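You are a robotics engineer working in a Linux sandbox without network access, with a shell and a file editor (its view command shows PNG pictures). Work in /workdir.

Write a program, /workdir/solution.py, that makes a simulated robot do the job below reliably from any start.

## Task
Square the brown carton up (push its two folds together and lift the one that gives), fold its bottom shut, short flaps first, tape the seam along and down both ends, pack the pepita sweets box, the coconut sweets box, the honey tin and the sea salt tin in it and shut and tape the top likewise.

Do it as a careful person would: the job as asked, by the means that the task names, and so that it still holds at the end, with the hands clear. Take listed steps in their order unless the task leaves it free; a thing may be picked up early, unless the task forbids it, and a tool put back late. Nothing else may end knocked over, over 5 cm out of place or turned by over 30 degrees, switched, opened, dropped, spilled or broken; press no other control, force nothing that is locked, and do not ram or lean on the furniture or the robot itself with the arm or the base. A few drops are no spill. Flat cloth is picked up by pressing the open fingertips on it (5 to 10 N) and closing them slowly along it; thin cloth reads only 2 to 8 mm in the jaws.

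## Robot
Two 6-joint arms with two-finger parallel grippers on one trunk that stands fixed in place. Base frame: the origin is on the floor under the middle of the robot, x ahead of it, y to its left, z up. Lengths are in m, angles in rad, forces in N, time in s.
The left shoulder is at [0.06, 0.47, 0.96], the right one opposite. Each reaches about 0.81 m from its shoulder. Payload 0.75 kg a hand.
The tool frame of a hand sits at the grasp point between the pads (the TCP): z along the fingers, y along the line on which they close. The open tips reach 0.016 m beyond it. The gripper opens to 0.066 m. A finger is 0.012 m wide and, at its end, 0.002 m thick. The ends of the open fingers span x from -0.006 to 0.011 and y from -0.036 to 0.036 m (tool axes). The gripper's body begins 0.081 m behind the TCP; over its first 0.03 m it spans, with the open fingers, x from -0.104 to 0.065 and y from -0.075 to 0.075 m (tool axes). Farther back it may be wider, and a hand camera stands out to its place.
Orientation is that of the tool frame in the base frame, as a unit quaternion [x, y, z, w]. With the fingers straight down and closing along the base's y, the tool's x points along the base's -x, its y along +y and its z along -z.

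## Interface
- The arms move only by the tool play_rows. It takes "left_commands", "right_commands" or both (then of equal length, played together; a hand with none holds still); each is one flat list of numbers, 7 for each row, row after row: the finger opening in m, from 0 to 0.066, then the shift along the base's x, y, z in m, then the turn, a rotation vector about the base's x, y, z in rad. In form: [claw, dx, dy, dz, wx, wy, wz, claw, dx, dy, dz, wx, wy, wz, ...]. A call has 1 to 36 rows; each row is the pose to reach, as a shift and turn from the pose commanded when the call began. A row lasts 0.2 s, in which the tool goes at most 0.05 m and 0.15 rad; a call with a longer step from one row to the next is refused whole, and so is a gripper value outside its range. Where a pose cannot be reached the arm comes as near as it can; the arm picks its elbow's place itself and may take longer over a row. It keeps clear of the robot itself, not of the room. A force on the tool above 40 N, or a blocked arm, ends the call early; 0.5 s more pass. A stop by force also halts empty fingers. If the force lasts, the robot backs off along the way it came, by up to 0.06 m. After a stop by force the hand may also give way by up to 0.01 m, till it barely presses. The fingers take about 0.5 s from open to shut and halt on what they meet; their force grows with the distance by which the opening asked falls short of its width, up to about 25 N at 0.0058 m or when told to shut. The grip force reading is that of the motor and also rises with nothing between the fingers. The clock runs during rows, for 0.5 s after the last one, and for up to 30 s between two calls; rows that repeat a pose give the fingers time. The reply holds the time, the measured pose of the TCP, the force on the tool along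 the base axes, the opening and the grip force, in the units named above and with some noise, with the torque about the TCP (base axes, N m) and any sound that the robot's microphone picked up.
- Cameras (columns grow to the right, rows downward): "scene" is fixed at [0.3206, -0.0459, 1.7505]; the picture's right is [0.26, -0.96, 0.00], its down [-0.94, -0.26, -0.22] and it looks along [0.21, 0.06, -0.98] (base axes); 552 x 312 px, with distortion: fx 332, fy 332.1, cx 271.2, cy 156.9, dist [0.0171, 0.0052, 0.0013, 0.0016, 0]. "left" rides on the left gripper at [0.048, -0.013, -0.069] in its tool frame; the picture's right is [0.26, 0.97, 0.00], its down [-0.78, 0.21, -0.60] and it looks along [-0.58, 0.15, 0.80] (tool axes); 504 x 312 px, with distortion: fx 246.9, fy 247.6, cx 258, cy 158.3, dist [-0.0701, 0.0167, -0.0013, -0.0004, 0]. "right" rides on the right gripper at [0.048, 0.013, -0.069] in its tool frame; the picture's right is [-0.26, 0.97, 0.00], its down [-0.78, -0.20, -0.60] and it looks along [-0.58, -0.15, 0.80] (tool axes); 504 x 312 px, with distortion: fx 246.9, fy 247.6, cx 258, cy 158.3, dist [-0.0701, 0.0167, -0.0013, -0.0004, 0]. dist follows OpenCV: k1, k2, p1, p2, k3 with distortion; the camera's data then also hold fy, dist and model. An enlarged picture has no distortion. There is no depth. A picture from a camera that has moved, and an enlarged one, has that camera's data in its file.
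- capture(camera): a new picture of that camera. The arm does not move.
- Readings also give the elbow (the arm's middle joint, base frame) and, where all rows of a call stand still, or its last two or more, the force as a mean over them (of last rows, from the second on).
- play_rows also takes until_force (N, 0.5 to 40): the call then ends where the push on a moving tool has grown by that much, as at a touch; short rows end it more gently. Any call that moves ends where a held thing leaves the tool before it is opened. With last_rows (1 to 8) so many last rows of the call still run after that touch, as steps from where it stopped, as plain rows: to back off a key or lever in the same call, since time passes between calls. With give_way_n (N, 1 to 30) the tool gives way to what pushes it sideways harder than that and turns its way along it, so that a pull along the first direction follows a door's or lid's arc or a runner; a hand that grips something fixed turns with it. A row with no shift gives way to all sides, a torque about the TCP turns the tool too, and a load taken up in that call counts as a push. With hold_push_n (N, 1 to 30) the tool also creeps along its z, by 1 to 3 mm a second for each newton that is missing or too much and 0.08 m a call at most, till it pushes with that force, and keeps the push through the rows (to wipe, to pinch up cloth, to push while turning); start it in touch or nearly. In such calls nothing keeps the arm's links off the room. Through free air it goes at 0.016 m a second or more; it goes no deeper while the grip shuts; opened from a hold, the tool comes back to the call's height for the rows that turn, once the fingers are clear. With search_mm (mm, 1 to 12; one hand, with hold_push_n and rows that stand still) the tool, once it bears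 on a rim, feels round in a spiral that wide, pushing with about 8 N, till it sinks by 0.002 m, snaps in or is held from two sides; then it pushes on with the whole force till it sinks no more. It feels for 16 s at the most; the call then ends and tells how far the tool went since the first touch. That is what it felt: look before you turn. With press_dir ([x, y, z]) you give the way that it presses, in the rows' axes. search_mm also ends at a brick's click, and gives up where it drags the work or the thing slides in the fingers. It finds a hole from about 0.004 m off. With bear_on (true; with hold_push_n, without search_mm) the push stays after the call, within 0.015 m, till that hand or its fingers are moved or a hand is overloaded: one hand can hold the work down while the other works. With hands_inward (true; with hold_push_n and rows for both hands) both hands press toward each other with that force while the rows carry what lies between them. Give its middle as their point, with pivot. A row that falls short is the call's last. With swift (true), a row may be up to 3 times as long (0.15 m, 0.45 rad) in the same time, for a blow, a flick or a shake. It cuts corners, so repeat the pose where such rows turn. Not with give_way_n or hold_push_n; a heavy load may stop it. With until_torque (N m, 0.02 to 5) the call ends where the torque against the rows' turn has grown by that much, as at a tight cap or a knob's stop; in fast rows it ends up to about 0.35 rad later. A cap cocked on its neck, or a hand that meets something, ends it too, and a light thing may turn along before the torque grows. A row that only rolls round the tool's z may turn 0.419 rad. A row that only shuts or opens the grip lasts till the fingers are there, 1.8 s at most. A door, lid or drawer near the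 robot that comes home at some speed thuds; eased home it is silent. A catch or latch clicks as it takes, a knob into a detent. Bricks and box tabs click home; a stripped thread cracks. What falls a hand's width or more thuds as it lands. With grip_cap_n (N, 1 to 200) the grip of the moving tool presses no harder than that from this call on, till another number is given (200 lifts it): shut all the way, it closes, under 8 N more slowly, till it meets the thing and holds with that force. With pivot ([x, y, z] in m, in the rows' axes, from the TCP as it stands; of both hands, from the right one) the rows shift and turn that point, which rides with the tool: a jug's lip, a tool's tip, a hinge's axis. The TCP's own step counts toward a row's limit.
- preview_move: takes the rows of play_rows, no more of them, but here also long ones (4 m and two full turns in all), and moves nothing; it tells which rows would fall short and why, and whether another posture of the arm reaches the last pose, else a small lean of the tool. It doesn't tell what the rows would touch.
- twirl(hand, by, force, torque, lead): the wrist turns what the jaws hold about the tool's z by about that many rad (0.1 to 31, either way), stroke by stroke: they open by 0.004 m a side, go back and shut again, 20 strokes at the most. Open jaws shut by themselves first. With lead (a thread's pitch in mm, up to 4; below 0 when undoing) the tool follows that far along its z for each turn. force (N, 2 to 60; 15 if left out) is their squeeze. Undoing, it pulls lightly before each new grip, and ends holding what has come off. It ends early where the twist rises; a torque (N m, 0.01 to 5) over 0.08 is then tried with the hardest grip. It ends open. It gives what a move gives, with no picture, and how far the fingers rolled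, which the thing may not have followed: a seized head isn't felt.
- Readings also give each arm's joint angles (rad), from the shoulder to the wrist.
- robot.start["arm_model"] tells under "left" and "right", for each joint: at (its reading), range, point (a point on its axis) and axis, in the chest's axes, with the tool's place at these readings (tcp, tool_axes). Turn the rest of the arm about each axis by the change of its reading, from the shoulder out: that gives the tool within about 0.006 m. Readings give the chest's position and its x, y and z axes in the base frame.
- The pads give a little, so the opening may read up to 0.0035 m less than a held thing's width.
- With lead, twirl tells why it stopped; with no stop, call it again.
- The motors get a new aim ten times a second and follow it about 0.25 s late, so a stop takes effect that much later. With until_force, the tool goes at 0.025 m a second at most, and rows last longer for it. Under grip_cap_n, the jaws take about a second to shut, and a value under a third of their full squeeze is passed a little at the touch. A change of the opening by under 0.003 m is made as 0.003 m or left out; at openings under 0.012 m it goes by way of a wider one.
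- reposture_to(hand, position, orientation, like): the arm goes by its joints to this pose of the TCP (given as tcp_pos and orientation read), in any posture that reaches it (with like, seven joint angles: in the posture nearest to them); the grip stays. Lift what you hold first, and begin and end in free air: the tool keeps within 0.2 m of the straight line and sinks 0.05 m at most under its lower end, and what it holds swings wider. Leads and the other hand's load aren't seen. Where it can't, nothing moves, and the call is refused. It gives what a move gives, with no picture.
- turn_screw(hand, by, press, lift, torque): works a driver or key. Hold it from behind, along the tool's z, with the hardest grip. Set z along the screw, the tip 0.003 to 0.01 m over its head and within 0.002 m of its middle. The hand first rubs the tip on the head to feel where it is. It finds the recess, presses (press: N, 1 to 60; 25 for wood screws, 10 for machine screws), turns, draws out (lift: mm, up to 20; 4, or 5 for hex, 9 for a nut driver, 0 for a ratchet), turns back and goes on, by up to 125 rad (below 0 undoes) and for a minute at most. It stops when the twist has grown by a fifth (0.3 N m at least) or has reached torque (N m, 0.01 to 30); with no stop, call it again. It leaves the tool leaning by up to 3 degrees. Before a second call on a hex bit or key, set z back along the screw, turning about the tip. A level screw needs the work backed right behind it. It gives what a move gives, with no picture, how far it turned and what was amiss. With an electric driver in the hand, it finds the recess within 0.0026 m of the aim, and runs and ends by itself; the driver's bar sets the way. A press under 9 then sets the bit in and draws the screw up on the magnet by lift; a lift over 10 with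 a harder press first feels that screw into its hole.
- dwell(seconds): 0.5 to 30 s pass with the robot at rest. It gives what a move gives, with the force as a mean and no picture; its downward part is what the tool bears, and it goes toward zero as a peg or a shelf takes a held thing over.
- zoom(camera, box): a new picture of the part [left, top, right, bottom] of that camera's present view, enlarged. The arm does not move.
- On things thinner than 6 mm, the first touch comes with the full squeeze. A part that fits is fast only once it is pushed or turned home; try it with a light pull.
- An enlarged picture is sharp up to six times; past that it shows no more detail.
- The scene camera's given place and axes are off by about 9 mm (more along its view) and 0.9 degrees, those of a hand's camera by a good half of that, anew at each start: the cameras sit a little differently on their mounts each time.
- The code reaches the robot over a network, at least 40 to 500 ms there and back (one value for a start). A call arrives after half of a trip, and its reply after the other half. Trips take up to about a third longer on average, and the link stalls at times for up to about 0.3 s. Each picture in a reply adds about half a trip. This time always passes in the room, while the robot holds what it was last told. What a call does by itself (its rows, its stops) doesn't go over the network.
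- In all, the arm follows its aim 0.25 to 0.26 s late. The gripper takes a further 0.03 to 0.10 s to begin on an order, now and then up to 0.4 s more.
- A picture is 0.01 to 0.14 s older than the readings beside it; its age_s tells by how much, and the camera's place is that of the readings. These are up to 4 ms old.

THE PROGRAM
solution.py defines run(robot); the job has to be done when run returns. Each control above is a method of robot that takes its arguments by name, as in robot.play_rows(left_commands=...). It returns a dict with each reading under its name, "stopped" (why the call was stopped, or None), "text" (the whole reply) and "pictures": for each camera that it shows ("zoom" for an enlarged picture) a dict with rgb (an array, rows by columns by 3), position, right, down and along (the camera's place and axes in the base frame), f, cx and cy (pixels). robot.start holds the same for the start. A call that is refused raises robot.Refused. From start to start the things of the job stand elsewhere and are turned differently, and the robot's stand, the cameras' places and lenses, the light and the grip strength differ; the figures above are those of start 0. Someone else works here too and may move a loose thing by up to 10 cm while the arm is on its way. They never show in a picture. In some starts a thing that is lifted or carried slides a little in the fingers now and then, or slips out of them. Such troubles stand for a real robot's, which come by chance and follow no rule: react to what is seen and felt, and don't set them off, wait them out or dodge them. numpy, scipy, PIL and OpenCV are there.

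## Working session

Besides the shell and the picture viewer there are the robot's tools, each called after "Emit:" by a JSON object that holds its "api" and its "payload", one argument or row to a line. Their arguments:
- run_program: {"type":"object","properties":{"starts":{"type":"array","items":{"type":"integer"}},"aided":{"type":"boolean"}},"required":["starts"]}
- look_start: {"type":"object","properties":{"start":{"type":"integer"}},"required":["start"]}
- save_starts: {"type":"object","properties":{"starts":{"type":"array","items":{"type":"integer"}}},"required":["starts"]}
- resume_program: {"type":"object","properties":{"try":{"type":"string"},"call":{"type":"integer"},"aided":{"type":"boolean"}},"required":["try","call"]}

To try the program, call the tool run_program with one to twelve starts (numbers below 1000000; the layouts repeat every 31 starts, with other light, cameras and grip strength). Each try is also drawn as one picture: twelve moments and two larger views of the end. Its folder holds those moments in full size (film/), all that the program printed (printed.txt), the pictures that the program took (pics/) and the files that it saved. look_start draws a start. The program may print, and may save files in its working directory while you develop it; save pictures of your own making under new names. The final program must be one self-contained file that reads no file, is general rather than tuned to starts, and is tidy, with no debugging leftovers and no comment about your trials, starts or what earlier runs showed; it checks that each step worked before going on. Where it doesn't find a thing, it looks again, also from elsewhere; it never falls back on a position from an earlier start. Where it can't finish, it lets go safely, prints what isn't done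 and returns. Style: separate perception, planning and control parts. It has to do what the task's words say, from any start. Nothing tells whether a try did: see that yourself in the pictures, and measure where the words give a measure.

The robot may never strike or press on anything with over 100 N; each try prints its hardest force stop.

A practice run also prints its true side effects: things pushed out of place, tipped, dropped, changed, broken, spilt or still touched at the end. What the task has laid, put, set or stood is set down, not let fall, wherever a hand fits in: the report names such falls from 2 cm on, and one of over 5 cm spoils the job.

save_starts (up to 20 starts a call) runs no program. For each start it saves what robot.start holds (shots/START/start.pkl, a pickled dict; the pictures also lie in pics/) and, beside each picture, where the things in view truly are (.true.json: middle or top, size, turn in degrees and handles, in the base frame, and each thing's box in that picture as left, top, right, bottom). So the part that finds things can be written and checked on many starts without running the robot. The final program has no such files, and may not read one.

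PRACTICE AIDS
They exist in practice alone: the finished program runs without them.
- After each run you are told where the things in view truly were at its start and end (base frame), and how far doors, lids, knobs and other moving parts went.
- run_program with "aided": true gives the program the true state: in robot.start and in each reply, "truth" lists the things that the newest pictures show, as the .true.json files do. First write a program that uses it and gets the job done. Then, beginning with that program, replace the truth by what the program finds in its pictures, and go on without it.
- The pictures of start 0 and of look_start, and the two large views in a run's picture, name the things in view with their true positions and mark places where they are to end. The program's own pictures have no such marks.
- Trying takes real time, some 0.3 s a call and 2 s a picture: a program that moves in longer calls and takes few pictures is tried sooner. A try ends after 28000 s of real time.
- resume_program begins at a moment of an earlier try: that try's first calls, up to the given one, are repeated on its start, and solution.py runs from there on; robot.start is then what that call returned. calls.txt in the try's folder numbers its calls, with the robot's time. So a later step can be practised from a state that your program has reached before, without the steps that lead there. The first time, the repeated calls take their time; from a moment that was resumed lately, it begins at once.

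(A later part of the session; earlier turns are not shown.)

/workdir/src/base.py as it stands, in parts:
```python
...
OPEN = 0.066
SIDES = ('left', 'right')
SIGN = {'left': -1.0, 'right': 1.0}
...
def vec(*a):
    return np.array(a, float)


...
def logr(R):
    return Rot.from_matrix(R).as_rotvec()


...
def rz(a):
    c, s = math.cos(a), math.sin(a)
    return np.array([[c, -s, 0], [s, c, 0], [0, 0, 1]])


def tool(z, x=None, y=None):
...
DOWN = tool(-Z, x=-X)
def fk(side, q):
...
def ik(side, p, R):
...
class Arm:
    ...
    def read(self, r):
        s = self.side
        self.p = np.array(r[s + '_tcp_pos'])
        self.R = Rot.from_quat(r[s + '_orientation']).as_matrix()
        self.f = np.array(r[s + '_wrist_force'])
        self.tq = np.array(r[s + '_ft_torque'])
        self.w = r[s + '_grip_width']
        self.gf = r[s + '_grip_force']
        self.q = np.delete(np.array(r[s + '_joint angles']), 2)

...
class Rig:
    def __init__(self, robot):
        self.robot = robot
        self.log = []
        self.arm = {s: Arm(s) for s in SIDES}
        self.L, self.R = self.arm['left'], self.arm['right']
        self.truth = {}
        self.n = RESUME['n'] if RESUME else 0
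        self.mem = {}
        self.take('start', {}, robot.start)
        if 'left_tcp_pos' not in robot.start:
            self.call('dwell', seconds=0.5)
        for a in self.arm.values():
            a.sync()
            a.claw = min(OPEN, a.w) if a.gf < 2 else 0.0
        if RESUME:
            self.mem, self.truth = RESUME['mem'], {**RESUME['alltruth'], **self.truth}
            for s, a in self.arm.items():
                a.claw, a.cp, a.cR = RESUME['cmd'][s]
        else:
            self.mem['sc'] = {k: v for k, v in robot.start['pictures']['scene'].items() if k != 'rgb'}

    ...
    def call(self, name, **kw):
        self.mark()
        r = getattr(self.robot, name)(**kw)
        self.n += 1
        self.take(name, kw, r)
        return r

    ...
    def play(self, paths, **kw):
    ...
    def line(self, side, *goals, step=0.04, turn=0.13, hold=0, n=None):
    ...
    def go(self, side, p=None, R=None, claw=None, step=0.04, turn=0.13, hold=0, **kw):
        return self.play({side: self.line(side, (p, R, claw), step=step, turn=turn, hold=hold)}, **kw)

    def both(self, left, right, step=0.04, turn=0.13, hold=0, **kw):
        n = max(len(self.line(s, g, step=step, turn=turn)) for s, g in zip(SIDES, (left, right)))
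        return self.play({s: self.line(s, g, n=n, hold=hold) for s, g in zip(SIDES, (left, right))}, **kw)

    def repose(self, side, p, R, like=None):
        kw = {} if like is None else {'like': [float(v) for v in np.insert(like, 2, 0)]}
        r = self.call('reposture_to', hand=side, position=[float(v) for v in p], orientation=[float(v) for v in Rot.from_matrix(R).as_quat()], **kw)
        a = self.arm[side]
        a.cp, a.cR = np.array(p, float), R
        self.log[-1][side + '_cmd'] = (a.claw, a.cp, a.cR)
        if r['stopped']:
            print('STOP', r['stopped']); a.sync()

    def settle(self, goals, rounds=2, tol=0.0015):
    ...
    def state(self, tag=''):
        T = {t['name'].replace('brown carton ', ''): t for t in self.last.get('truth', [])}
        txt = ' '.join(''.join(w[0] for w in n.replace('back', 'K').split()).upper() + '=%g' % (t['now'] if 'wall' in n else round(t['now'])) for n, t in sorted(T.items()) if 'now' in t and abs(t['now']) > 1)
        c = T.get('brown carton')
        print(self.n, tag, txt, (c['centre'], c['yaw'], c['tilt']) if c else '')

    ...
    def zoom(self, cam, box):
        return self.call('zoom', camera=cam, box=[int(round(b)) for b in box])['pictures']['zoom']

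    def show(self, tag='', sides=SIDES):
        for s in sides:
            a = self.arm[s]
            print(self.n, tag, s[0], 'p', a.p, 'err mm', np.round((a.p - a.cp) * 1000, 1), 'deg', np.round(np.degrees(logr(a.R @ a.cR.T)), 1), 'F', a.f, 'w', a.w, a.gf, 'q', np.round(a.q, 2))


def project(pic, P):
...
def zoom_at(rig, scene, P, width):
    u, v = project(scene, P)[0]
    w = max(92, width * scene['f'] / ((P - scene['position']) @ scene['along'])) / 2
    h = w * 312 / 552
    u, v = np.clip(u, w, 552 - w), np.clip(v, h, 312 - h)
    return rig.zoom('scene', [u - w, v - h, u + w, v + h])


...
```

Emit:
{"api": "run_program", "payload": {
  "starts": [17],
  "aided": true
}}

```text
start 17: the program ran to its end; ended at 64 s after 58 calls; force stops 0; side effects: none; picture: runs/009_start17/film.png
truly, at the start (base frame, m): brown carton middle [0.518, -0.129, 0.732], turned -97.0 degrees; pepita sweets box middle [0.486, 0.239, 0.753], turned -34.0 degrees; brown carton inside top [0.474, -0.123, 0.803], turned -97.0 degrees; coconut sweets box middle [0.529, 0.103, 0.758], turned -26.0 degrees; honey tin middle [0.438, 0.156, 0.759], turned -30.0 degrees; sea salt tin middle [0.577, 0.186, 0.759], turned -30.0 degrees; parts board middle [0.505, 0.172, 0.734], turned -30.0 degrees; brown carton front bottom flap middle [0.433, -0.118, 0.732], turned to 0.0 degrees (shut 90.0, open 0.0); brown carton left bottom flap middle [0.441, -0.089, 0.738], turned to 0.0 degrees (shut 90.0, open 0.0); brown carton back bottom flap middle [0.415, -0.257, 0.741], turned to 0.0 degrees (shut 90.0, open 0.0); brown carton left wall middle [0.522, -0.099, 0.738], turned to 2.0 degrees (shut 90.0, open 0.0); brown carton back wall middle [0.501,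 -0.268, 0.741], turned to 178.0 degrees (shut 90.0, open 0.0); brown carton left top flap middle [0.604, -0.11, 0.738], turned to 0.0 degrees (shut 90.0, open 0.0); brown carton front top flap middle [0.604, -0.14, 0.732], turned to 0.0 degrees (shut 90.0, open 0.0); brown carton back top flap middle [0.586, -0.279, 0.741], turned to 0.0 degrees (shut 90.0, open 0.0)
truly, at the end (base frame, m): brown carton middle [0.51, -0.084, 0.732], turned -94.0 degrees; pepita sweets box middle [0.486, 0.239, 0.753], turned -34.0 degrees; brown carton inside top [0.466, -0.081, 0.803], turned -94.0 degrees; coconut sweets box middle [0.524, 0.113, 0.758], turned -25.0 degrees; honey tin middle [0.438, 0.156, 0.759], turned -30.0 degrees; sea salt tin middle [0.577, 0.186, 0.759], turned -30.0 degrees; brown carton left wall middle [0.512, -0.054, 0.738], turned to 2.0 degrees (shut 90.0, open 0.0); brown carton right wall middle [0.498, -0.254, 0.734], turned to 2.0 degrees (shut 90.0, open 0.0); brown carton left bottom flap middle [0.43, -0.048, 0.738], turned to 0.0 degrees (shut 90.0, open 0.0); parts board middle [0.505, 0.172, 0.734], turned -30.0 degrees; brown carton right top flap middle [0.58, -0.259, 0.734], turned to 0.0 degrees (shut 90.0, open 0.0); brown carton back wall middle [0.5, -0.223, 0.741], turned to 178.0 degrees (shut 90.0, open 0.0); brown carton left top flap middle [0.595, -0.06, 0.738], turned to 0.0 degrees (shut 90.0, open 0.0); brown carton right bottom flap middle [0.416, -0.247, 0.734], turned to 0.0 degrees (shut 90.0, open 0.0); brown carton front bottom flap middle [0.424, -0.078, 0.732], turned to 0.0 degrees (shut 90.0, open 0.0); brown carton back top flap middle [0.586, -0.229, 0.741], turned to 0.0 degrees (shut 90.0, open 0.0)
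truly, parts that move: brown carton front bottom flap turns from 90 (shut) to 0 (open) degrees: 0 at the start, 0 to 0 on the way, 0 at the end; brown carton left bottom flap turns from 90 (shut) to 0 (open) degrees: 0 at the start, 0 to 0 on the way, 0 at the end; brown carton back bottom flap turns from 90 (shut) to 0 (open) degrees: 0 at the start, 0 to 0 on the way, 0 at the end; brown carton left wall turns from 90 (shut) to 0 (open) degrees: 2 at the start, 2 to 2 on the way, 2 at the end; brown carton back wall turns from 90 (shut) to 0 (open) degrees: 178 at the start, 178 to 178 on the way, 178 at the end; brown carton left top flap turns from 90 (shut) to 0 (open) degrees: 0 at the start, 0 to 0 on the way, 0 at the end; brown carton front top flap turns from 90 (shut) to 0 (open) degrees: 0 at the start, 0 to 0 on the way, 0 at the end; brown carton back top flap turns from 90 (shut) to 0 (open) degrees: 0 at the start, 0 to 0 on the way, 0 at the end
0.0 [-5.2  3.8  3.7] [ 0.5274 -0.0134  0.8063] [-2.  -1.4  2.4] [ 0.4934 -0.3022  0.7506] 16  KW=178 LW=2 ([0.509, -0.096, 0.735], -92.0, 2)
[ 2.1  1.2 -1.3] [ 0.4921 -0.3002  0.7662] 18  KW=178 LW=2 ([0.51, -0.095, 0.732], -93.0, 0)
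0.002 [ 1.7 -2.4  0.6] [0.5072 0.0203 0.7757] [-0.8  0.5  0.8] [ 0.495  -0.2709  0.7517] 34  KW=178 LW=2 ([0.506, -0.084, 0.735], -91.0, 2)
[ 1.4  0.3 -1.5] [ 0.495  -0.2699  0.767 ] 36  KW=178 LW=2 ([0.507, -0.084, 0.732], -92.0, 0)
0.004 [ 0.7 -0.4  0. ] [0.5086 0.0337 0.7783] [-2.1 -0.8  1.8] [ 0.4937 -0.2619  0.7531] 52  KW=178 LW=2 ([0.505, -0.079, 0.734], -91.0, 1)
[ 1.5  0.3 -1.7] [ 0.4934 -0.2614  0.7698] 54  KW=178 LW=2 ([0.506, -0.079, 0.732], -92.0, 0)
58  KW=178 LW=2 ([0.51, -0.084, 0.732], -94.0, 0)
```

```bash
cd /workdir; tools/last 4 0.8
```

```text
runs/009_start17
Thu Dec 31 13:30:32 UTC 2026
```

View /tmp/a.png

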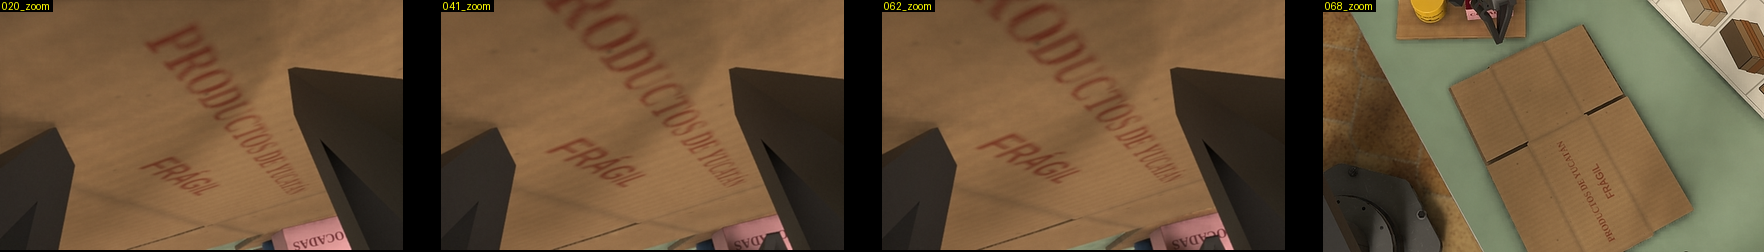

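```bash
cd /workdir; cat > exp/e4.py <<'E'

def frame(rig):
    t = rig.truth['brown carton']
    c = np.array(t['centre']); c[2] = 0.73
    return c, rz(math.radians(t['yaw'] + 90))

def main(rig):
    sc = rig.mem['sc']
    for s in SIDES: rig.repose(s, rig.arm[s].p + Z * 0.01, DOWN)
    c, C = frame(rig)
    RL = C @ tool(vec(0.0, -0.68, -0.73), x=-X)
    RR = C @ tool(vec(0.0, 0.68, -0.73), x=-X)
    pl = c + C @ vec(-0.005, 0.118, 0.016); pr = c + C @ vec(0, -0.27, 0.008)
    rig.both((pl + Z * 0.1, RL, 0.0), (pr + Z * 0.1, RR, 0.0))
    rig.both((pl,), (pr,)); rig.show()
    z0 = rig.R.p[2]
    for h in (0.005, 0.007, 0.009):
        pr = vec(c[0], c[1] - 0.26, z0 + h)
        rig.go('right', pr + Z * 0.004); rig.settle({'right': (pr, RR)}, 2, 0.0005)
        for i in range(9):
            rig.go('right', rig.R.cp + C @ Y * 0.008 + Z * (pr[2] - rig.R.p[2]) * 0.5)
            if rig.R.f[1] < -27 or rig.R.p[1] > c[1] - 0.22: break
        print(h, rig.L.f, rig.L.p, rig.R.f, rig.R.p, end=' '); rig.state()
        rig.zoom('right', [200, 70, 320, 144])
        rig.go('right', rig.R.cp + Z * 0.025, step=0.004, hold=5); print(rig.R.f, rig.R.p, end=' '); rig.state()
        rig.zoom('right', [200, 70, 320, 144])
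        if rig.truth['left wall']['now'] > 3: break
        rig.go('right', rig.R.cp - Z * 0.025, step=0.01)
        rig.go('right', pr - C @ Y * 0.005)
    rig.zoom('left', [200, 70, 320, 144])
    zoom_at(rig, sc, c, 0.7); rig.state()
E
tools/mk exp/e4.py
```

```text
(no output)
```

Emit:
{"api": "run_program", "payload": {
  "starts": [15],
  "aided": true
}}

```text
start 15: the program ran to its end; ended at 51 s after 48 calls; force stops 0; side effects: pc carton is still touched; picture: runs/010_start15/film.png
truly, at the start (base frame, m): brown carton middle [0.39, -0.21, 0.732], turned -90.0 degrees; pepita sweets box middle [0.404, 0.182, 0.753], turned -28.0 degrees; brown carton inside top [0.345, -0.21, 0.803], turned -90.0 degrees; coconut sweets box middle [0.461, 0.052, 0.758], turned -20.0 degrees; honey tin middle [0.365, 0.094, 0.759], turned -24.0 degrees; sea salt tin middle [0.5, 0.14, 0.759], turned -24.0 degrees; parts board middle [0.43, 0.118, 0.734], turned -24.0 degrees; brown carton back wall middle [0.39, -0.35, 0.741], turned to 178.0 degrees (shut 90.0, open 0.0); brown carton back top flap middle [0.476, -0.35, 0.741], turned to 0.0 degrees (shut 90.0, open 0.0); brown carton front top flap middle [0.476, -0.21, 0.732], turned to 0.0 degrees (shut 90.0, open 0.0); brown carton left wall middle [0.39, -0.18, 0.738], turned to 2.0 degrees (shut 90.0, open 0.0); brown carton left top flap middle [0.472, -0.18, 0.738], turned to 0.0 degrees (shut 90.0, open 0.0); brown carton back bottom flap middle [0.304, -0.35, 0.741], turned to 0.0 degrees (shut 90.0, open 0.0); brown carton front bottom flap middle [0.304, -0.21, 0.732], turned to 0.0 degrees (shut 90.0, open 0.0); brown carton left bottom flap middle [0.308, -0.18, 0.738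], turned to 0.0 degrees (shut 90.0, open 0.0); carton leaflet middle [0.72, -0.18, 0.863], turned -90.0 degrees
truly, at the end (base frame, m): brown carton middle [0.39, -0.208, 0.732], turned -90.0 degrees; pepita sweets box middle [0.404, 0.182, 0.753], turned -28.0 degrees; brown carton inside top [0.345, -0.208, 0.803], turned -90.0 degrees; coconut sweets box middle [0.461, 0.052, 0.758], turned -20.0 degrees; honey tin middle [0.365, 0.094, 0.759], turned -24.0 degrees; sea salt tin middle [0.5, 0.14, 0.759], turned -24.0 degrees; brown carton left wall middle [0.389, -0.178, 0.738], turned to 2.0 degrees (shut 90.0, open 0.0); brown carton right wall middle [0.39, -0.379, 0.734], turned to 2.0 degrees (shut 90.0, open 0.0); brown carton left bottom flap middle [0.307, -0.179, 0.738], turned to 0.0 degrees (shut 90.0, open 0.0); brown carton back wall middle [0.39, -0.348, 0.741], turned to 178.0 degrees (shut 90.0, open 0.0); brown carton left top flap middle [0.472, -0.178, 0.738], turned to 0.0 degrees (shut 90.0, open 0.0); brown carton front bottom flap middle [0.303, -0.209, 0.732], turned to -0.0 degrees (shut 90.0, open 0.0); red tape gun middle [0.44, -0.593, 0.759], turned 2.0 degrees; brown carton back bottom flap middle [0.304, -0.349, 0.741], turned to 0.0 degrees (shut 90.0, open 0.0); brown carton front top flap middle [0.476, -0.208, 0.732], turned to -0.0 degrees (shut 90.0, open 0.0); brown carton back top flap middle [0.476, -0.348, 0.741], turned to 0.0 degrees (shut 90.0, open 0.0)
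truly, parts that move: brown carton back wall turns from 90 (shut) to 0 (open) degrees: 178 at the start, 178 to 178 on the way, 178 at the end; brown carton back top flap turns from 90 (shut) to 0 (open) degrees: 0 at the start, 0 to 0 on the way, 0 at the end; brown carton front top flap turns from 90 (shut) to 0 (open) degrees: 0 at the start, 0 to 0 on the way, -0 at the end; brown carton left wall turns from 90 (shut) to 0 (open) degrees: 2 at the start, 2 to 2 on the way, 2 at the end; brown carton left top flap turns from 90 (shut) to 0 (open) degrees: 0 at the start, 0 to 0 on the way, 0 at the end; brown carton back bottom flap turns from 90 (shut) to 0 (open) degrees: 0 at the start, 0 to 0 on the way, 0 at the end; brown carton front bottom flap turns from 90 (shut) to 0 (open) degrees: 0 at the start, 0 to 0 on the way, -0 at the end; brown carton left bottom flap turns from 90 (shut) to 0 (open) degrees: 0 at the start, 0 to 0 on the way, 0 at the end
4  l p [ 0.3807 -0.0915  0.7467] err mm [-4.3  0.5  0.7] deg [ 0.7  0.5 -0.2] F [-7.4 14.1 15.9] w 0.0 25.4 q [0.92 1.03 1.14 0.92 0.55 0.22]
4  r p [ 0.395  -0.4795  0.7493] err mm [ 5.   0.5 11.3] deg [-0.3 -1.1  0. ] F [-1.5  1.2  3.1] w 0.0 25.7 q [-0.41  0.64  2.03  0.84  1.   -1.08]
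0.005 [-5.1  9.4 12.4] [ 0.3823 -0.0935  0.7467] [ 2.2 -0.7 -0.9] [ 0.3939 -0.4249  0.7546] 13  KW=178 LW=2 ([0.39, -0.207, 0.732], -90.0, 0)
[ 2.2  0.7 -1. ] [ 0.3956 -0.4244  0.7777] 15  KW=178 LW=2 ([0.39, -0.208, 0.732], -90.0, 0)
0.007 [-3.7  8.5 12.9] [ 0.3826 -0.0941  0.7464] [ 2.  -0.3 -1.7] [ 0.3947 -0.4253  0.7566] 27  KW=178 LW=2 ([0.39, -0.208, 0.732], -90.0, 0)
[ 1.9 -0.7 -1.7] [ 0.396  -0.4244  0.781 ] 29  KW=178 LW=2 ([0.39, -0.208, 0.732], -90.0, 0)
0.009 [-5.2  8.4 13. ] [ 0.3827 -0.0943  0.7464] [ 1.4 -1.2 -1.5] [ 0.3944 -0.4243  0.7587] 41  KW=178 LW=2 ([0.39, -0.208, 0.732], -90.0, 0)
[ 1.3 -0.3 -1.2] [ 0.3963 -0.4246  0.7834] 43  KW=178 LW=2 ([0.39, -0.208, 0.732], -90.0, 0)
48  KW=178 LW=2 ([0.39, -0.208, 0.732], -90.0, 0)
```

```bash
cd /workdir; tools/last 4 0.8
```

```text
runs/010_start15
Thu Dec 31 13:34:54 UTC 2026
```

View /tmp/a.png

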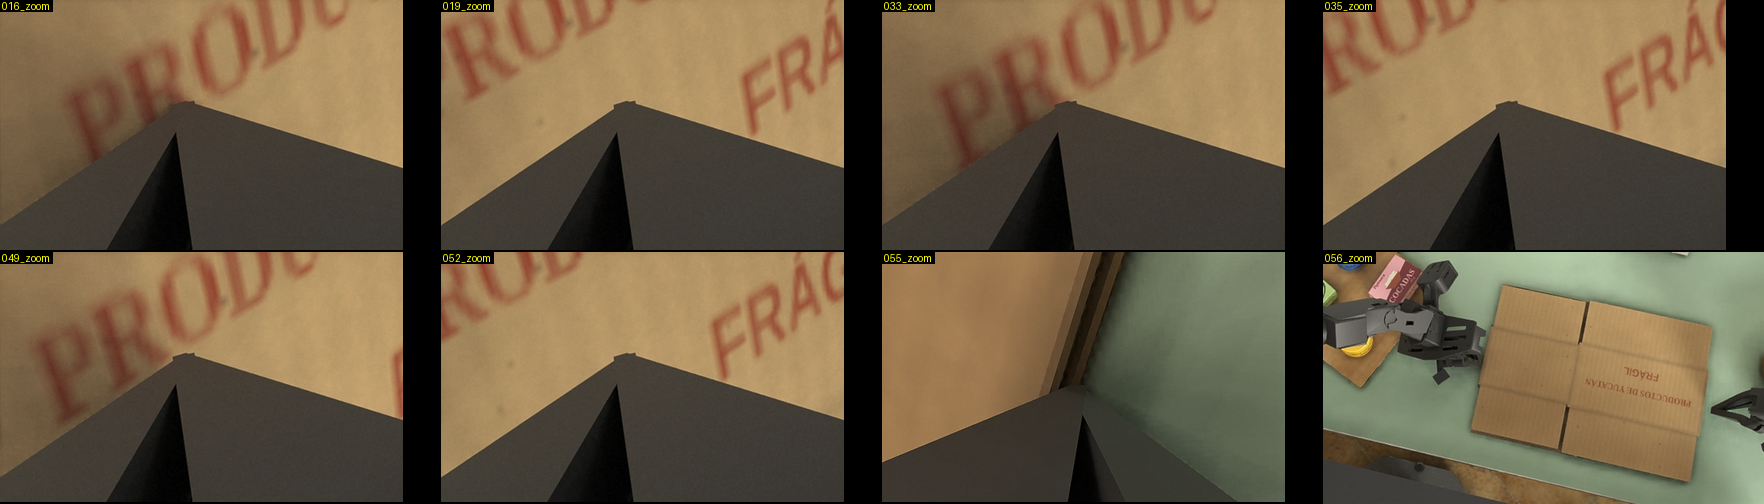

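```bash
cd /workdir; cat > exp/e5.py <<'E'

def main(rig):
    sc = rig.mem['sc']
    rig.repose('left', vec(0.35, 0.5, 1.05), DOWN)
    cx, cy = sc['position'][:2]
    p = vec(cx, cy + 0.03, 1.05)
    rig.repose('right', p, tool(Y, x=-Z))
    for x, claw in ((-Z, OPEN), (-Z, 0), (-X, 0)):
        rig.go('right', p, tool(Y, x=x), claw, hold=4)
        rig.settle({'right': (p, tool(Y, x=x))})
        rig.show('', ['right'])
        zoom_at(rig, sc, p - Y * 0.09, 0.42)
        zoom_at(rig, sc, p - Y * 0.03, 0.1)
    rig.go('right', vec(cx, cy - 0.04, 1.2), tool(Z, x=Y), OPEN, hold=2)
    zoom_at(rig, sc, rig.R.p - Z * 0.09, 0.42)
E
tools/mk exp/e5.py; cat > tools/util.py <<'E'
import glob, json, pickle, os
RESUME=None
exec(open('/workdir/src/base.py').read())
def rundir(n): return glob.glob('/workdir/runs/%03d_*' % n)[0]
def load(n):
    """log entries; those with a picture get e['pic']"""
    d = rundir(n)
    log = pickle.load(open(d + '/log.pkl', 'rb'))
    files = [f for f in sorted(glob.glob(d + '/pics/*.png'), key=lambda f: int(os.path.basename(f).split('_')[0])) if '/000_' not in f]
    es = [e for e in log[1:] if e['cams']]
    files = files[len(files) - len(es):] if len(files) >= len(es) else files
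    rd = log[0]
    for e in log:
        if 'left_tcp_pos' in e: rd = e
        e['rd'] = rd
    for e, f in zip(es, files):
        e['pic'] = dict(list(e['cams'].values())[0]); e['file'] = f
        e['pic']['rgb'] = cv2.imread(f)[:, :, ::-1].copy()
    return log
def pose(e, s):
    return np.array(e['rd'][s + '_tcp_pos']), Rot.from_quat(e['rd'][s + '_orientation']).as_matrix()
def ortho(pic, o, u, v, ur, vr, res=0.0004, grid=0.01):
    """resample the picture on a plane, with a grid"""
    U, V = np.meshgrid(np.arange(ur[0], ur[1], res), np.arange(vr[1], vr[0], -res))
    uv = project(pic, o + U.reshape(-1, 1) * u + V.reshape(-1, 1) * v).astype(np.float32)
    im = cv2.remap(pic['rgb'], uv[:, 0].reshape(U.shape), uv[:, 1].reshape(U.shape), cv2.INTER_CUBIC)
    im = np.clip(255 * (im / 255.) ** 0.65, 0, 255).astype(np.uint8)
    if grid:
        g = im.copy()
        for k in range(math.ceil(ur[0] / grid), int(ur[1] / grid) + 1):
            x = int(round((k * grid - ur[0]) / res)); cv2.line(g, (x, 0), (x, im.shape[0]), (255, 0, 0) if k % 5 == 0 else (0, 255, 255))
            if k % 2 == 0: cv2.putText(im, '%d' % round(k * grid * 1000), (x - 8, 10), 0, 0.33, (255, 255, 0))
        for k in range(math.ceil(vr[0] / grid), int(vr[1] / grid) + 1):
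            y = int(round((vr[1] - k * grid) / res)); cv2.line(g, (0, y), (im.shape[1], y), (255, 0, 0) if k % 5 == 0 else (0, 255, 255))
            if k % 2 == 0: cv2.putText(im, '%d' % round(k * grid * 1000), (0, y + 3), 0, 0.33, (255, 255, 0))
        im = cv2.addWeighted(im, 0.75, g, 0.25, 0)
    return im
def save(path, *ims, axis=1):
    n = max(i.shape[1 - axis] for i in ims)
    ims = [np.pad(i, [(0, n - i.shape[0]) if axis == 1 else (0, 4), (0, 4) if axis == 1 else (0, n - i.shape[1]), (0, 0)]) for i in ims]
    cv2.imwrite(path, np.concatenate(ims, axis)[:, :, ::-1])
E
```

```text
(no output)
```

Emit:
{"api": "run_program", "payload": {
  "starts": [3],
  "aided": true
}}

```text
start 3: the program ran to its end; ended at 20 s after 19 calls; force stops 0; side effects: none; picture: runs/011_start3/film.png
truly, at the start (base frame, m): brown carton middle [0.478, -0.071, 0.732], turned -83.0 degrees; pepita sweets box middle [0.519, 0.236, 0.753], turned 77.0 degrees; brown carton inside top [0.434, -0.077, 0.803], turned -83.0 degrees; coconut sweets box middle [0.63, 0.325, 0.758], turned 85.0 degrees; honey tin middle [0.614, 0.221, 0.759], turned 81.0 degrees; sea salt tin middle [0.535, 0.339, 0.759], turned 81.0 degrees; brown carton front bottom flap middle [0.392, -0.082, 0.732], turned to 0.0 degrees (shut 90.0, open 0.0); brown carton back bottom flap middle [0.409, -0.221, 0.741], turned to 0.0 degrees (shut 90.0, open 0.0); brown carton left bottom flap middle [0.392, -0.052, 0.738], turned to 0.0 degrees (shut 90.0, open 0.0); brown carton back wall middle [0.495, -0.21, 0.741], turned to 178.0 degrees (shut 90.0, open 0.0); brown carton left wall middle [0.474, -0.041, 0.738], turned to 2.0 degrees (shut 90.0, open 0.0); brown carton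 left top flap middle [0.556, -0.031, 0.738], turned to 0.0 degrees (shut 90.0, open 0.0); brown carton front top flap middle [0.564, -0.061, 0.732], turned to 0.0 degrees (shut 90.0, open 0.0); brown carton back top flap middle [0.581, -0.2, 0.741], turned to 0.0 degrees (shut 90.0, open 0.0); parts board middle [0.574, 0.278, 0.734], turned 81.0 degrees; red tape gun middle [0.572, -0.459, 0.759], turned 6.0 degrees
truly, at the end (base frame, m): brown carton middle [0.478, -0.071, 0.732], turned -83.0 degrees; pepita sweets box middle [0.519, 0.236, 0.753], turned 77.0 degrees; brown carton inside top [0.434, -0.077, 0.803], turned -83.0 degrees; coconut sweets box middle [0.63, 0.325, 0.758], turned 85.0 degrees; honey tin middle [0.614, 0.221, 0.759], turned 81.0 degrees; sea salt tin middle [0.535, 0.339, 0.759], turned 81.0 degrees; brown carton left bottom flap middle [0.392, -0.052, 0.738], turned to 0.0 degrees (shut 90.0, open 0.0); brown carton front bottom flap middle [0.392, -0.082, 0.732], turned to 0.0 degrees (shut 90.0, open 0.0); brown carton left wall middle [0.474, -0.041, 0.738], turned to 2.0 degrees (shut 90.0, open 0.0); brown carton left top flap middle [0.556, -0.031, 0.738], turned to 0.0 degrees (shut 90.0, open 0.0); parts board middle [0.574, 0.278, 0.734], turned 81.0 degrees
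truly, parts that move: brown carton front bottom flap turns from 90 (shut) to 0 (open) degrees: 0 at the start, 0 to 0 on the way, 0 at the end; brown carton back bottom flap turns from 90 (shut) to 0 (open) degrees: 0 at the start, 0 to 0 on the way, 0 at the end; brown carton left bottom flap turns from 90 (shut) to 0 (open) degrees: 0 at the start, 0 to 0 on the way, 0 at the end; brown carton back wall turns from 90 (shut) to 0 (open) degrees: 178 at the start, 178 to 178 on the way, 178 at the end; brown carton left wall turns from 90 (shut) to 0 (open) degrees: 2 at the start, 2 to 2 on the way, 2 at the end; brown carton left top flap turns from 90 (shut) to 0 (open) degrees: 0 at the start, 0 to 0 on the way, 0 at the end; brown carton front top flap turns from 90 (shut) to 0 (open) degrees: 0 at the start, 0 to 0 on the way, 0 at the end; brown carton back top flap turns from 90 (shut) to 0 (open) degrees: 0 at the start, 0 to 0 on the way, 0 at the end
5  r p [0.3401 0.0651 1.0482] err mm [  1.4   0.5 -25.9] deg [-2.4  1.5 -0. ] F [-0.3  0.7 -1.4] w 0.0659 0.2 q [ 0.87  0.44  1.68  2.12  0.86 -2.32]
10  r p [0.3418 0.0652 1.0449] err mm [ -3.1   1.6 -17.4] deg [-1.7  1.   0.3] F [-0.3  0.   0.1] w 0.0 26.1 q [ 0.87  0.45  1.68  2.13  0.86 -2.33]
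15  r p [0.3406 0.065  1.0443] err mm [ -3.2   0.9 -20.6] deg [-2.2  1.3  0.3] F [-0.6 -0.4 -1. ] w 0.0 26.6 q [ 0.87  0.45  1.68  2.12  0.86 -0.76]
```

```bash
cd /workdir; cat > /tmp/k.py <<'E'
exec(open('tools/util.py').read())
es=[e for e in load(11) if 'pic' in e]
ims=[];im2=[]
for i,e in enumerate(es[:6]):
    p,R=pose(e,'right')
    v=R[:,1] if i<4 else R[:,0]
    if i%2==0: ims.append(ortho(e['pic'],p,R[:,2],v,(-0.25,0.03),(-0.13,0.1),0.0005))
    else: im2.append(ortho(e['pic'],p,R[:,2],v,(-0.085,0.027),(-0.05,0.05),0.0002))
save('/tmp/a.png',np.concatenate(ims,1),np.concatenate(im2,1),axis=0)
p,R=pose(es[6],'right')
save('/tmp/b.png',ortho(es[6]['pic'],p-R[:,2]*0.09,R[:,0],R[:,1],(-0.14,0.1),(-0.1,0.1),0.0005))
E
python3 /tmp/k.py
```

```text
(no output)
```

View /tmp/a.png

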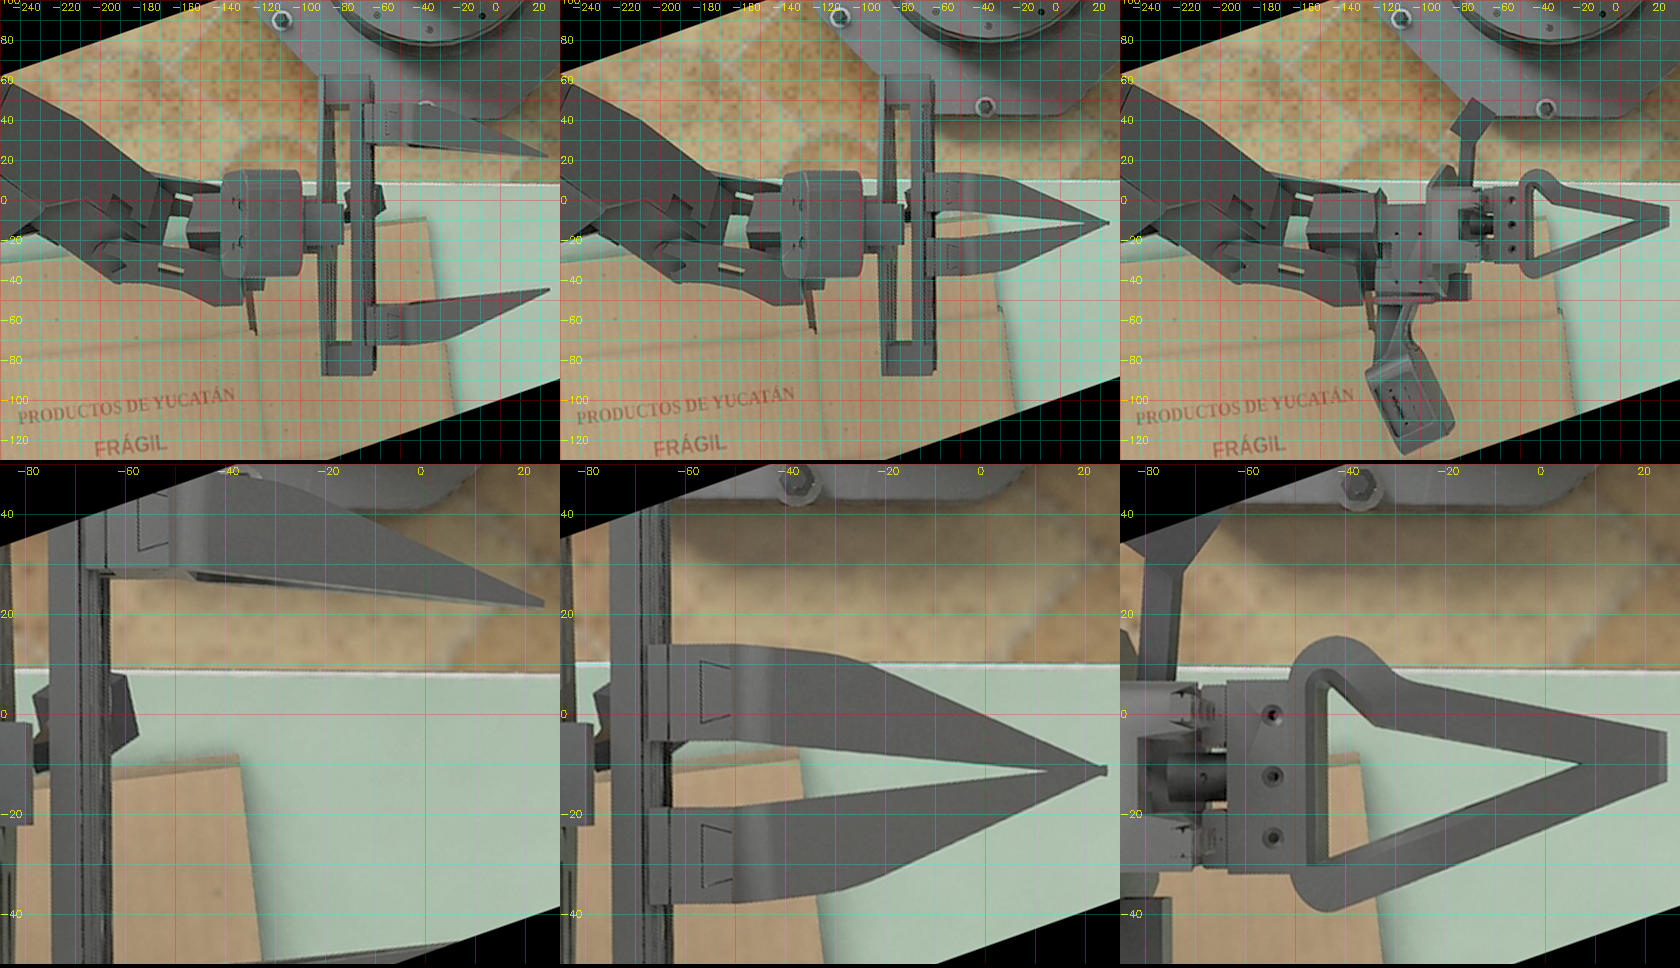

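View /tmp/b.png

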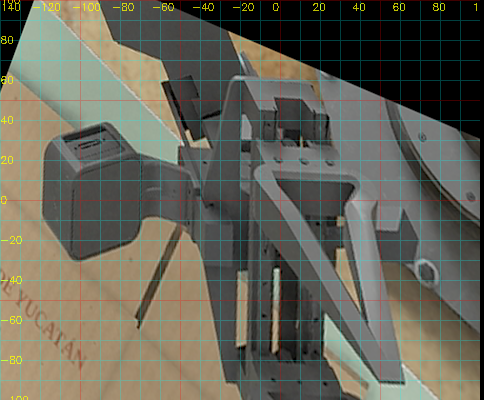

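```bash
cd /workdir
cat > exp/e6.py <<'E'

def main(rig):
    rng = np.random.default_rng(1)
    rig.repose('left', vec(0.35, 0.25, 1.05), DOWN)
    rig.repose('right', vec(0.35, -0.25, 1.05), DOWN)
    Q = {s: rig.arm[s].q.copy() for s in SIDES}
    for i in range(70):
        paths = {}
        for s in SIDES:
            while True:
                if i % 3 == 0:
                    q = vec(rng.uniform(-0.2, 0.9), rng.uniform(-0.3, 1.1), rng.uniform(0.6, 2.2), rng.uniform(-2, 2), rng.uniform(0.4, 1.9), rng.uniform(-2.5, 2.5))
                else:
                    q = Q[s] + rng.normal(size=6) * (0.05 if i % 3 == 1 else 0.012)
                ps = [fk(s, Q[s] + (q - Q[s]) * t) for t in np.linspace(0, 1, 8)]
                if all(min(p[0][2], p[3][2]) > 0.93 and 0.25 < p[0][0] < 0.6 and 0.25 < p[3][0] < 0.6 and -SIGN[s] * p[0][1] > 0.13 and -SIGN[s] * p[3][1] > 0.13 for p in ps[1:]): break
            paths[s] = q
        n = 1
        while True:
            P = {s: [(OPEN,) + fk(s, Q[s] + (paths[s] - Q[s]) * t)[:2] for t in np.linspace(0, 1, n + 1)] for s in SIDES}
            if all(np.linalg.norm(a[1] - b[1]) < 0.045 and np.linalg.norm(logr(b[2] @ P[s][0][2].T) - logr(a[2] @ P[s][0][2].T)) < 0.14 for s in SIDES for a, b in zip(P[s], P[s][1:])) or n > 36: break
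            n += 1
        if n > 36: continue
        Q = paths
        if not rig.play({s: P[s][1:] for s in SIDES}): break
        if i % 6 == 0: rig.call('dwell', seconds=1)
E
tools/mk exp/e6.py
```

```text
(no output)
```

Emit:
{"api": "run_program", "payload": {
  "starts": [3,9],
  "aided": true
}}

```text
start 3: the program ran to its end; ended at 86 s after 62 calls; force stops 0; side effects: none; picture: runs/012_start3/film.png
truly, at the start (base frame, m): brown carton middle [0.478, -0.071, 0.732], turned -83.0 degrees; pepita sweets box middle [0.519, 0.236, 0.753], turned 77.0 degrees; brown carton inside top [0.434, -0.077, 0.803], turned -83.0 degrees; coconut sweets box middle [0.63, 0.325, 0.758], turned 85.0 degrees; honey tin middle [0.614, 0.221, 0.759], turned 81.0 degrees; sea salt tin middle [0.535, 0.339, 0.759], turned 81.0 degrees; brown carton front bottom flap middle [0.392, -0.082, 0.732], turned to 0.0 degrees (shut 90.0, open 0.0); brown carton back bottom flap middle [0.409, -0.221, 0.741], turned to 0.0 degrees (shut 90.0, open 0.0); brown carton left bottom flap middle [0.392, -0.052, 0.738], turned to 0.0 degrees (shut 90.0, open 0.0); brown carton back wall middle [0.495, -0.21, 0.741], turned to 178.0 degrees (shut 90.0, open 0.0); brown carton left wall middle [0.474, -0.041, 0.738], turned to 2.0 degrees (shut 90.0, open 0.0); brown carton left top flap middle [0.556, -0.031, 0.738], turned to 0.0 degrees (shut 90.0, open 0.0); brown carton front top flap middle [0.564, -0.061, 0.732], turned to 0.0 degrees (shut 90.0, open 0.0); brown carton back top flap middle [0.581, -0.2, 0.741], turned to 0.0 degrees (shut 90.0, open 0.0); parts board middle [0.574, 0.278, 0.734], turned 81.0 degrees; red tape gun middle [0.572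, -0.459, 0.759], turned 6.0 degrees
truly, at the end (base frame, m): brown carton middle [0.478, -0.071, 0.732], turned -83.0 degrees; pepita sweets box middle [0.519, 0.236, 0.753], turned 77.0 degrees; brown carton inside top [0.434, -0.077, 0.803], turned -83.0 degrees; coconut sweets box middle [0.63, 0.325, 0.758], turned 85.0 degrees; honey tin middle [0.614, 0.221, 0.759], turned 81.0 degrees; sea salt tin middle [0.535, 0.339, 0.759], turned 81.0 degrees; red tape gun middle [0.572, -0.459, 0.759], turned 6.0 degrees; brown carton back top flap middle [0.581, -0.2, 0.741], turned to 0.0 degrees (shut 90.0, open 0.0); brown carton back wall middle [0.495, -0.21, 0.741], turned to 178.0 degrees (shut 90.0, open 0.0); brown carton back bottom flap middle [0.409, -0.221, 0.741], turned to 0.0 degrees (shut 90.0, open 0.0); parts board middle [0.574, 0.278, 0.734], turned 81.0 degrees
truly, parts that move: brown carton front bottom flap turns from 90 (shut) to 0 (open) degrees: 0 at the start, 0 to 0 on the way, 0 at the end; brown carton back bottom flap turns from 90 (shut) to 0 (open) degrees: 0 at the start, 0 to 0 on the way, 0 at the end; brown carton left bottom flap turns from 90 (shut) to 0 (open) degrees: 0 at the start, 0 to 0 on the way, 0 at the end; brown carton back wall turns from 90 (shut) to 0 (open) degrees: 178 at the start, 178 to 178 on the way, 178 at the end; brown carton left wall turns from 90 (shut) to 0 (open) degrees: 2 at the start, 2 to 2 on the way, 2 at the end; brown carton left top flap turns from 90 (shut) to 0 (open) degrees: 0 at the start, 0 to 0 on the way, 0 at the end; brown carton front top flap turns from 90 (shut) to 0 (open) degrees: 0 at the start, 0 to 0 on the way, 0 at the end; brown carton back top flap turns from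 90 (shut) to 0 (open) degrees: 0 at the start, 0 to 0 on the way, 0 at the end

start 9: the program ran to its end; ended at 92 s after 62 calls; force stops 0; side effects: none; picture: runs/012_start9/film.png
truly, at the start (base frame, m): pepita sweets box middle [0.494, 0.118, 0.753], turned 83.0 degrees; brown carton inside top [0.504, -0.182, 0.803], turned -85.0 degrees; coconut sweets box middle [0.596, 0.217, 0.758], turned 91.0 degrees; honey tin middle [0.59, 0.112, 0.759], turned 87.0 degrees; sea salt tin middle [0.5, 0.223, 0.759], turned 87.0 degrees; brown carton left bottom flap middle [0.464, -0.155, 0.738], turned to 0.0 degrees (shut 90.0, open 0.0); brown carton front bottom flap middle [0.462, -0.185, 0.732], turned to 0.0 degrees (shut 90.0, open 0.0); brown carton left wall middle [0.546, -0.148, 0.738], turned to 2.0 degrees (shut 90.0, open 0.0); brown carton back bottom flap middle [0.474, -0.325, 0.741], turned to 0.0 degrees (shut 90.0, open 0.0); brown carton back wall middle [0.56, -0.318, 0.741], turned to 178.0 degrees (shut 90.0, open 0.0); brown carton left top flap middle [0.628, -0.142, 0.738], turned to 0.0 degrees (shut 90.0, open 0.0); brown carton front top flap middle [0.634, -0.171, 0.732], turned to 0.0 degrees (shut 90.0, open 0.0)
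truly, at the end (base frame, m): pepita sweets box middle [0.494, 0.118, 0.753], turned 83.0 degrees; brown carton inside top [0.504, -0.182, 0.803], turned -85.0 degrees; coconut sweets box middle [0.596, 0.217, 0.758], turned 91.0 degrees; honey tin middle [0.59, 0.112, 0.759], turned 87.0 degrees; sea salt tin middle [0.5, 0.223, 0.759], turned 87.0 degrees; brown carton back wall middle [0.56, -0.318, 0.741], turned to 178.0 degrees (shut 90.0, open 0.0); brown carton back top flap middle [0.646, -0.311, 0.741], turned to 0.0 degrees (shut 90.0, open 0.0); brown carton back bottom flap middle [0.474, -0.325, 0.741], turned to 0.0 degrees (shut 90.0, open 0.0); red tape gun middle [0.603, -0.56, 0.759], turned 12.0 degrees; brown carton front top flap middle [0.634, -0.171, 0.732], turned to 0.0 degrees (shut 90.0, open 0.0); brown carton left wall middle [0.546, -0.148, 0.738], turned to 2.0 degrees (shut 90.0, open 0.0); brown carton front bottom flap middle [0.462, -0.185, 0.732], turned to 0.0 degrees (shut 90.0, open 0.0); brown carton left top flap middle [0.628, -0.142, 0.738], turned to 0.0 degrees (shut 90.0, open 0.0); brown carton left bottom flap middle [0.464, -0.155, 0.738], turned to 0.0 degrees (shut 90.0, open 0.0)
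truly, parts that move: brown carton left bottom flap turns from 90 (shut) to 0 (open) degrees: 0 at the start, 0 to 0 on the way, 0 at the end; brown carton front bottom flap turns from 90 (shut) to 0 (open) degrees: 0 at the start, 0 to 0 on the way, 0 at the end; brown carton left wall turns from 90 (shut) to 0 (open) degrees: 2 at the start, 2 to 2 on the way, 2 at the end; brown carton back bottom flap turns from 90 (shut) to 0 (open) degrees: 0 at the start, 0 to 0 on the way, 0 at the end; brown carton back wall turns from 90 (shut) to 0 (open) degrees: 178 at the start, 178 to 178 on the way, 178 at the end; brown carton left top flap turns from 90 (shut) to 0 (open) degrees: 0 at the start, 0 to 0 on the way, 0 at the end; brown carton front top flap turns from 90 (shut) to 0 (open) degrees: 0 at the start, 0 to 0 on the way, 0 at the end; brown carton back top flap turns from 90 (shut) to 0 (open) degrees: 0 at the start, 0 to 0 on the way, 0 at the end
```

```bash
cd /workdir; cat > /tmp/k.py <<'E'
exec(open('tools/util.py').read())
log=load(12)
s='right'; q0=None
for e in log[2:30]:
    q=np.delete(e[s+'_joint angles'],2)
    qc=min(ik(s,*e['cmd'][s][1:]),key=lambda v:np.abs(v-q).sum())
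    if q0 is not None: print(e['name'][0],np.round(qc,1),np.round((qc-q0)*1000).astype(int),np.round((q-qc)*1000).astype(int))
    q0=qc
E
python3 /tmp/k.py
```

```text
p [ 0.   0.1  1.8 -0.9  1.1  2.4] [-625   52  214 -878 -412 1755] [  0   3   5  11  -4 -11]
d [ 0.   0.1  1.8 -0.9  1.1  2.4] [0 0 0 0 0 0] [  0   3   7   9  -6 -11]
p [ 0.1  0.   1.8 -0.8  1.2  2.4] [106 -56 -19 102  32  33] [-8 19 23 -1 -6 -6]
p [ 0.1  0.   1.8 -0.8  1.2  2.4] [ -1 -11  -1   1   0  -6] [-5 24 17  4  0  2]
p [ 0.1  0.   1.8 -0.8  1.1  2.4] [ -6  33  61  19 -44 -76] [1 1 4 4 2 6]
p [ 0.1  0.   1.8 -0.8  1.1  2.4] [  0   0  -9   6 -12   8] [-1  3 17  0 -4 -2]
p [ 0.4 -0.2  1.4 -1.1  0.6  0. ] [  227  -226  -451  -398  -505 -2333] [-8 23 16  9  3  5]
d [ 0.4 -0.2  1.4 -1.1  0.6  0. ] [0 0 0 0 0 0] [-8 23 16  6  3  5]
p [ 0.4 -0.2  1.3 -1.2  0.6  0.1] [ 42 -30 -53 -45 -20  81] [-6 21 20  0  5  0]
p [ 0.4 -0.2  1.3 -1.2  0.6  0.1] [-8  3  8  8 24  3] [ -1  18  12  -3 -10   5]
p [ 0.3 -0.2  1.4 -1.3  0.6  0.1] [-101   21   13  -71   39  -35] [ 0  3  3 17  2 -6]
p [ 0.3 -0.2  1.4 -1.3  0.6  0.1] [ -7 -18   7  -4   4  -4] [ 2 19  0 17  2 -9]
p [ 0.7 -0.1  1.6 -1.2  0.8 -0. ] [ 438  165  246   48  120 -105] [-2 11  1  5  6 -1]
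d [ 0.7 -0.1  1.6 -1.2  0.8 -0. ] [0 0 0 0 0 0] [-2 11  1  5  6 -1]
p [ 0.7 -0.   1.6 -1.2  0.8 -0. ] [ 31   4 -40 -28  44   0] [-3  7 25  4 -3 -1]
p [ 0.7 -0.   1.6 -1.2  0.8 -0. ] [-13   7  -6   8  12  -9] [ 6  7 18  4  2  2]
p [ 0.7 -0.1  1.5 -1.2  0.8 -0.1] [-13 -10 -85   9  12 -43] [ 4 17 28 -2  0 12]
p [ 0.7 -0.   1.5 -1.2  0.8 -0.1] [  7  11   5  14 -12 -27] [ 0  8 17  8  8  2]
p [ 0.7 -0.   1.5 -1.3  0.8 -0.1] [-34  29   2 -55 -56 -28] [ 7  5 12  6 12  6]
p [ 0.7  0.   1.5 -1.3  0.8 -0.1] [ 1 11 26 11 -3  0] [5 1 5 2 7 3]
p [-0.2  0.1  1.8 -1.9  0.6 -0.9] [-871  103  344 -666 -114 -808] [2 4 6 3 1 6]
p [-0.2  0.1  1.7 -1.9  0.6 -1. ] [ -19   28 -107   12    1  -69] [ 2  4 23  6 -5  2]
p [-0.2  0.1  1.7 -1.9  0.6 -1. ] [  8   7   3 -16  -7  20] [-3  6 18  5  4  1]
p [-0.3  0.1  1.7 -1.9  0.7 -1. ] [-91 -62  -6  15  34 -17] [-1 29 17  2 -6  2]
p [-0.3  0.1  1.7 -1.9  0.7 -1. ] [-13   1 -37  -4  -4 -17] [ 1 27 21  1 -5  7]
p [-0.3  0.1  1.7 -2.   0.6 -1.1] [  1  56 -36 -72 -89 -81] [ 0  6 20  8  2  8]
p [-0.3  0.1  1.6 -2.   0.6 -1.1] [ -5  -7 -17  -6  12 -26] [ 5 14 20  2 -9  8]
```

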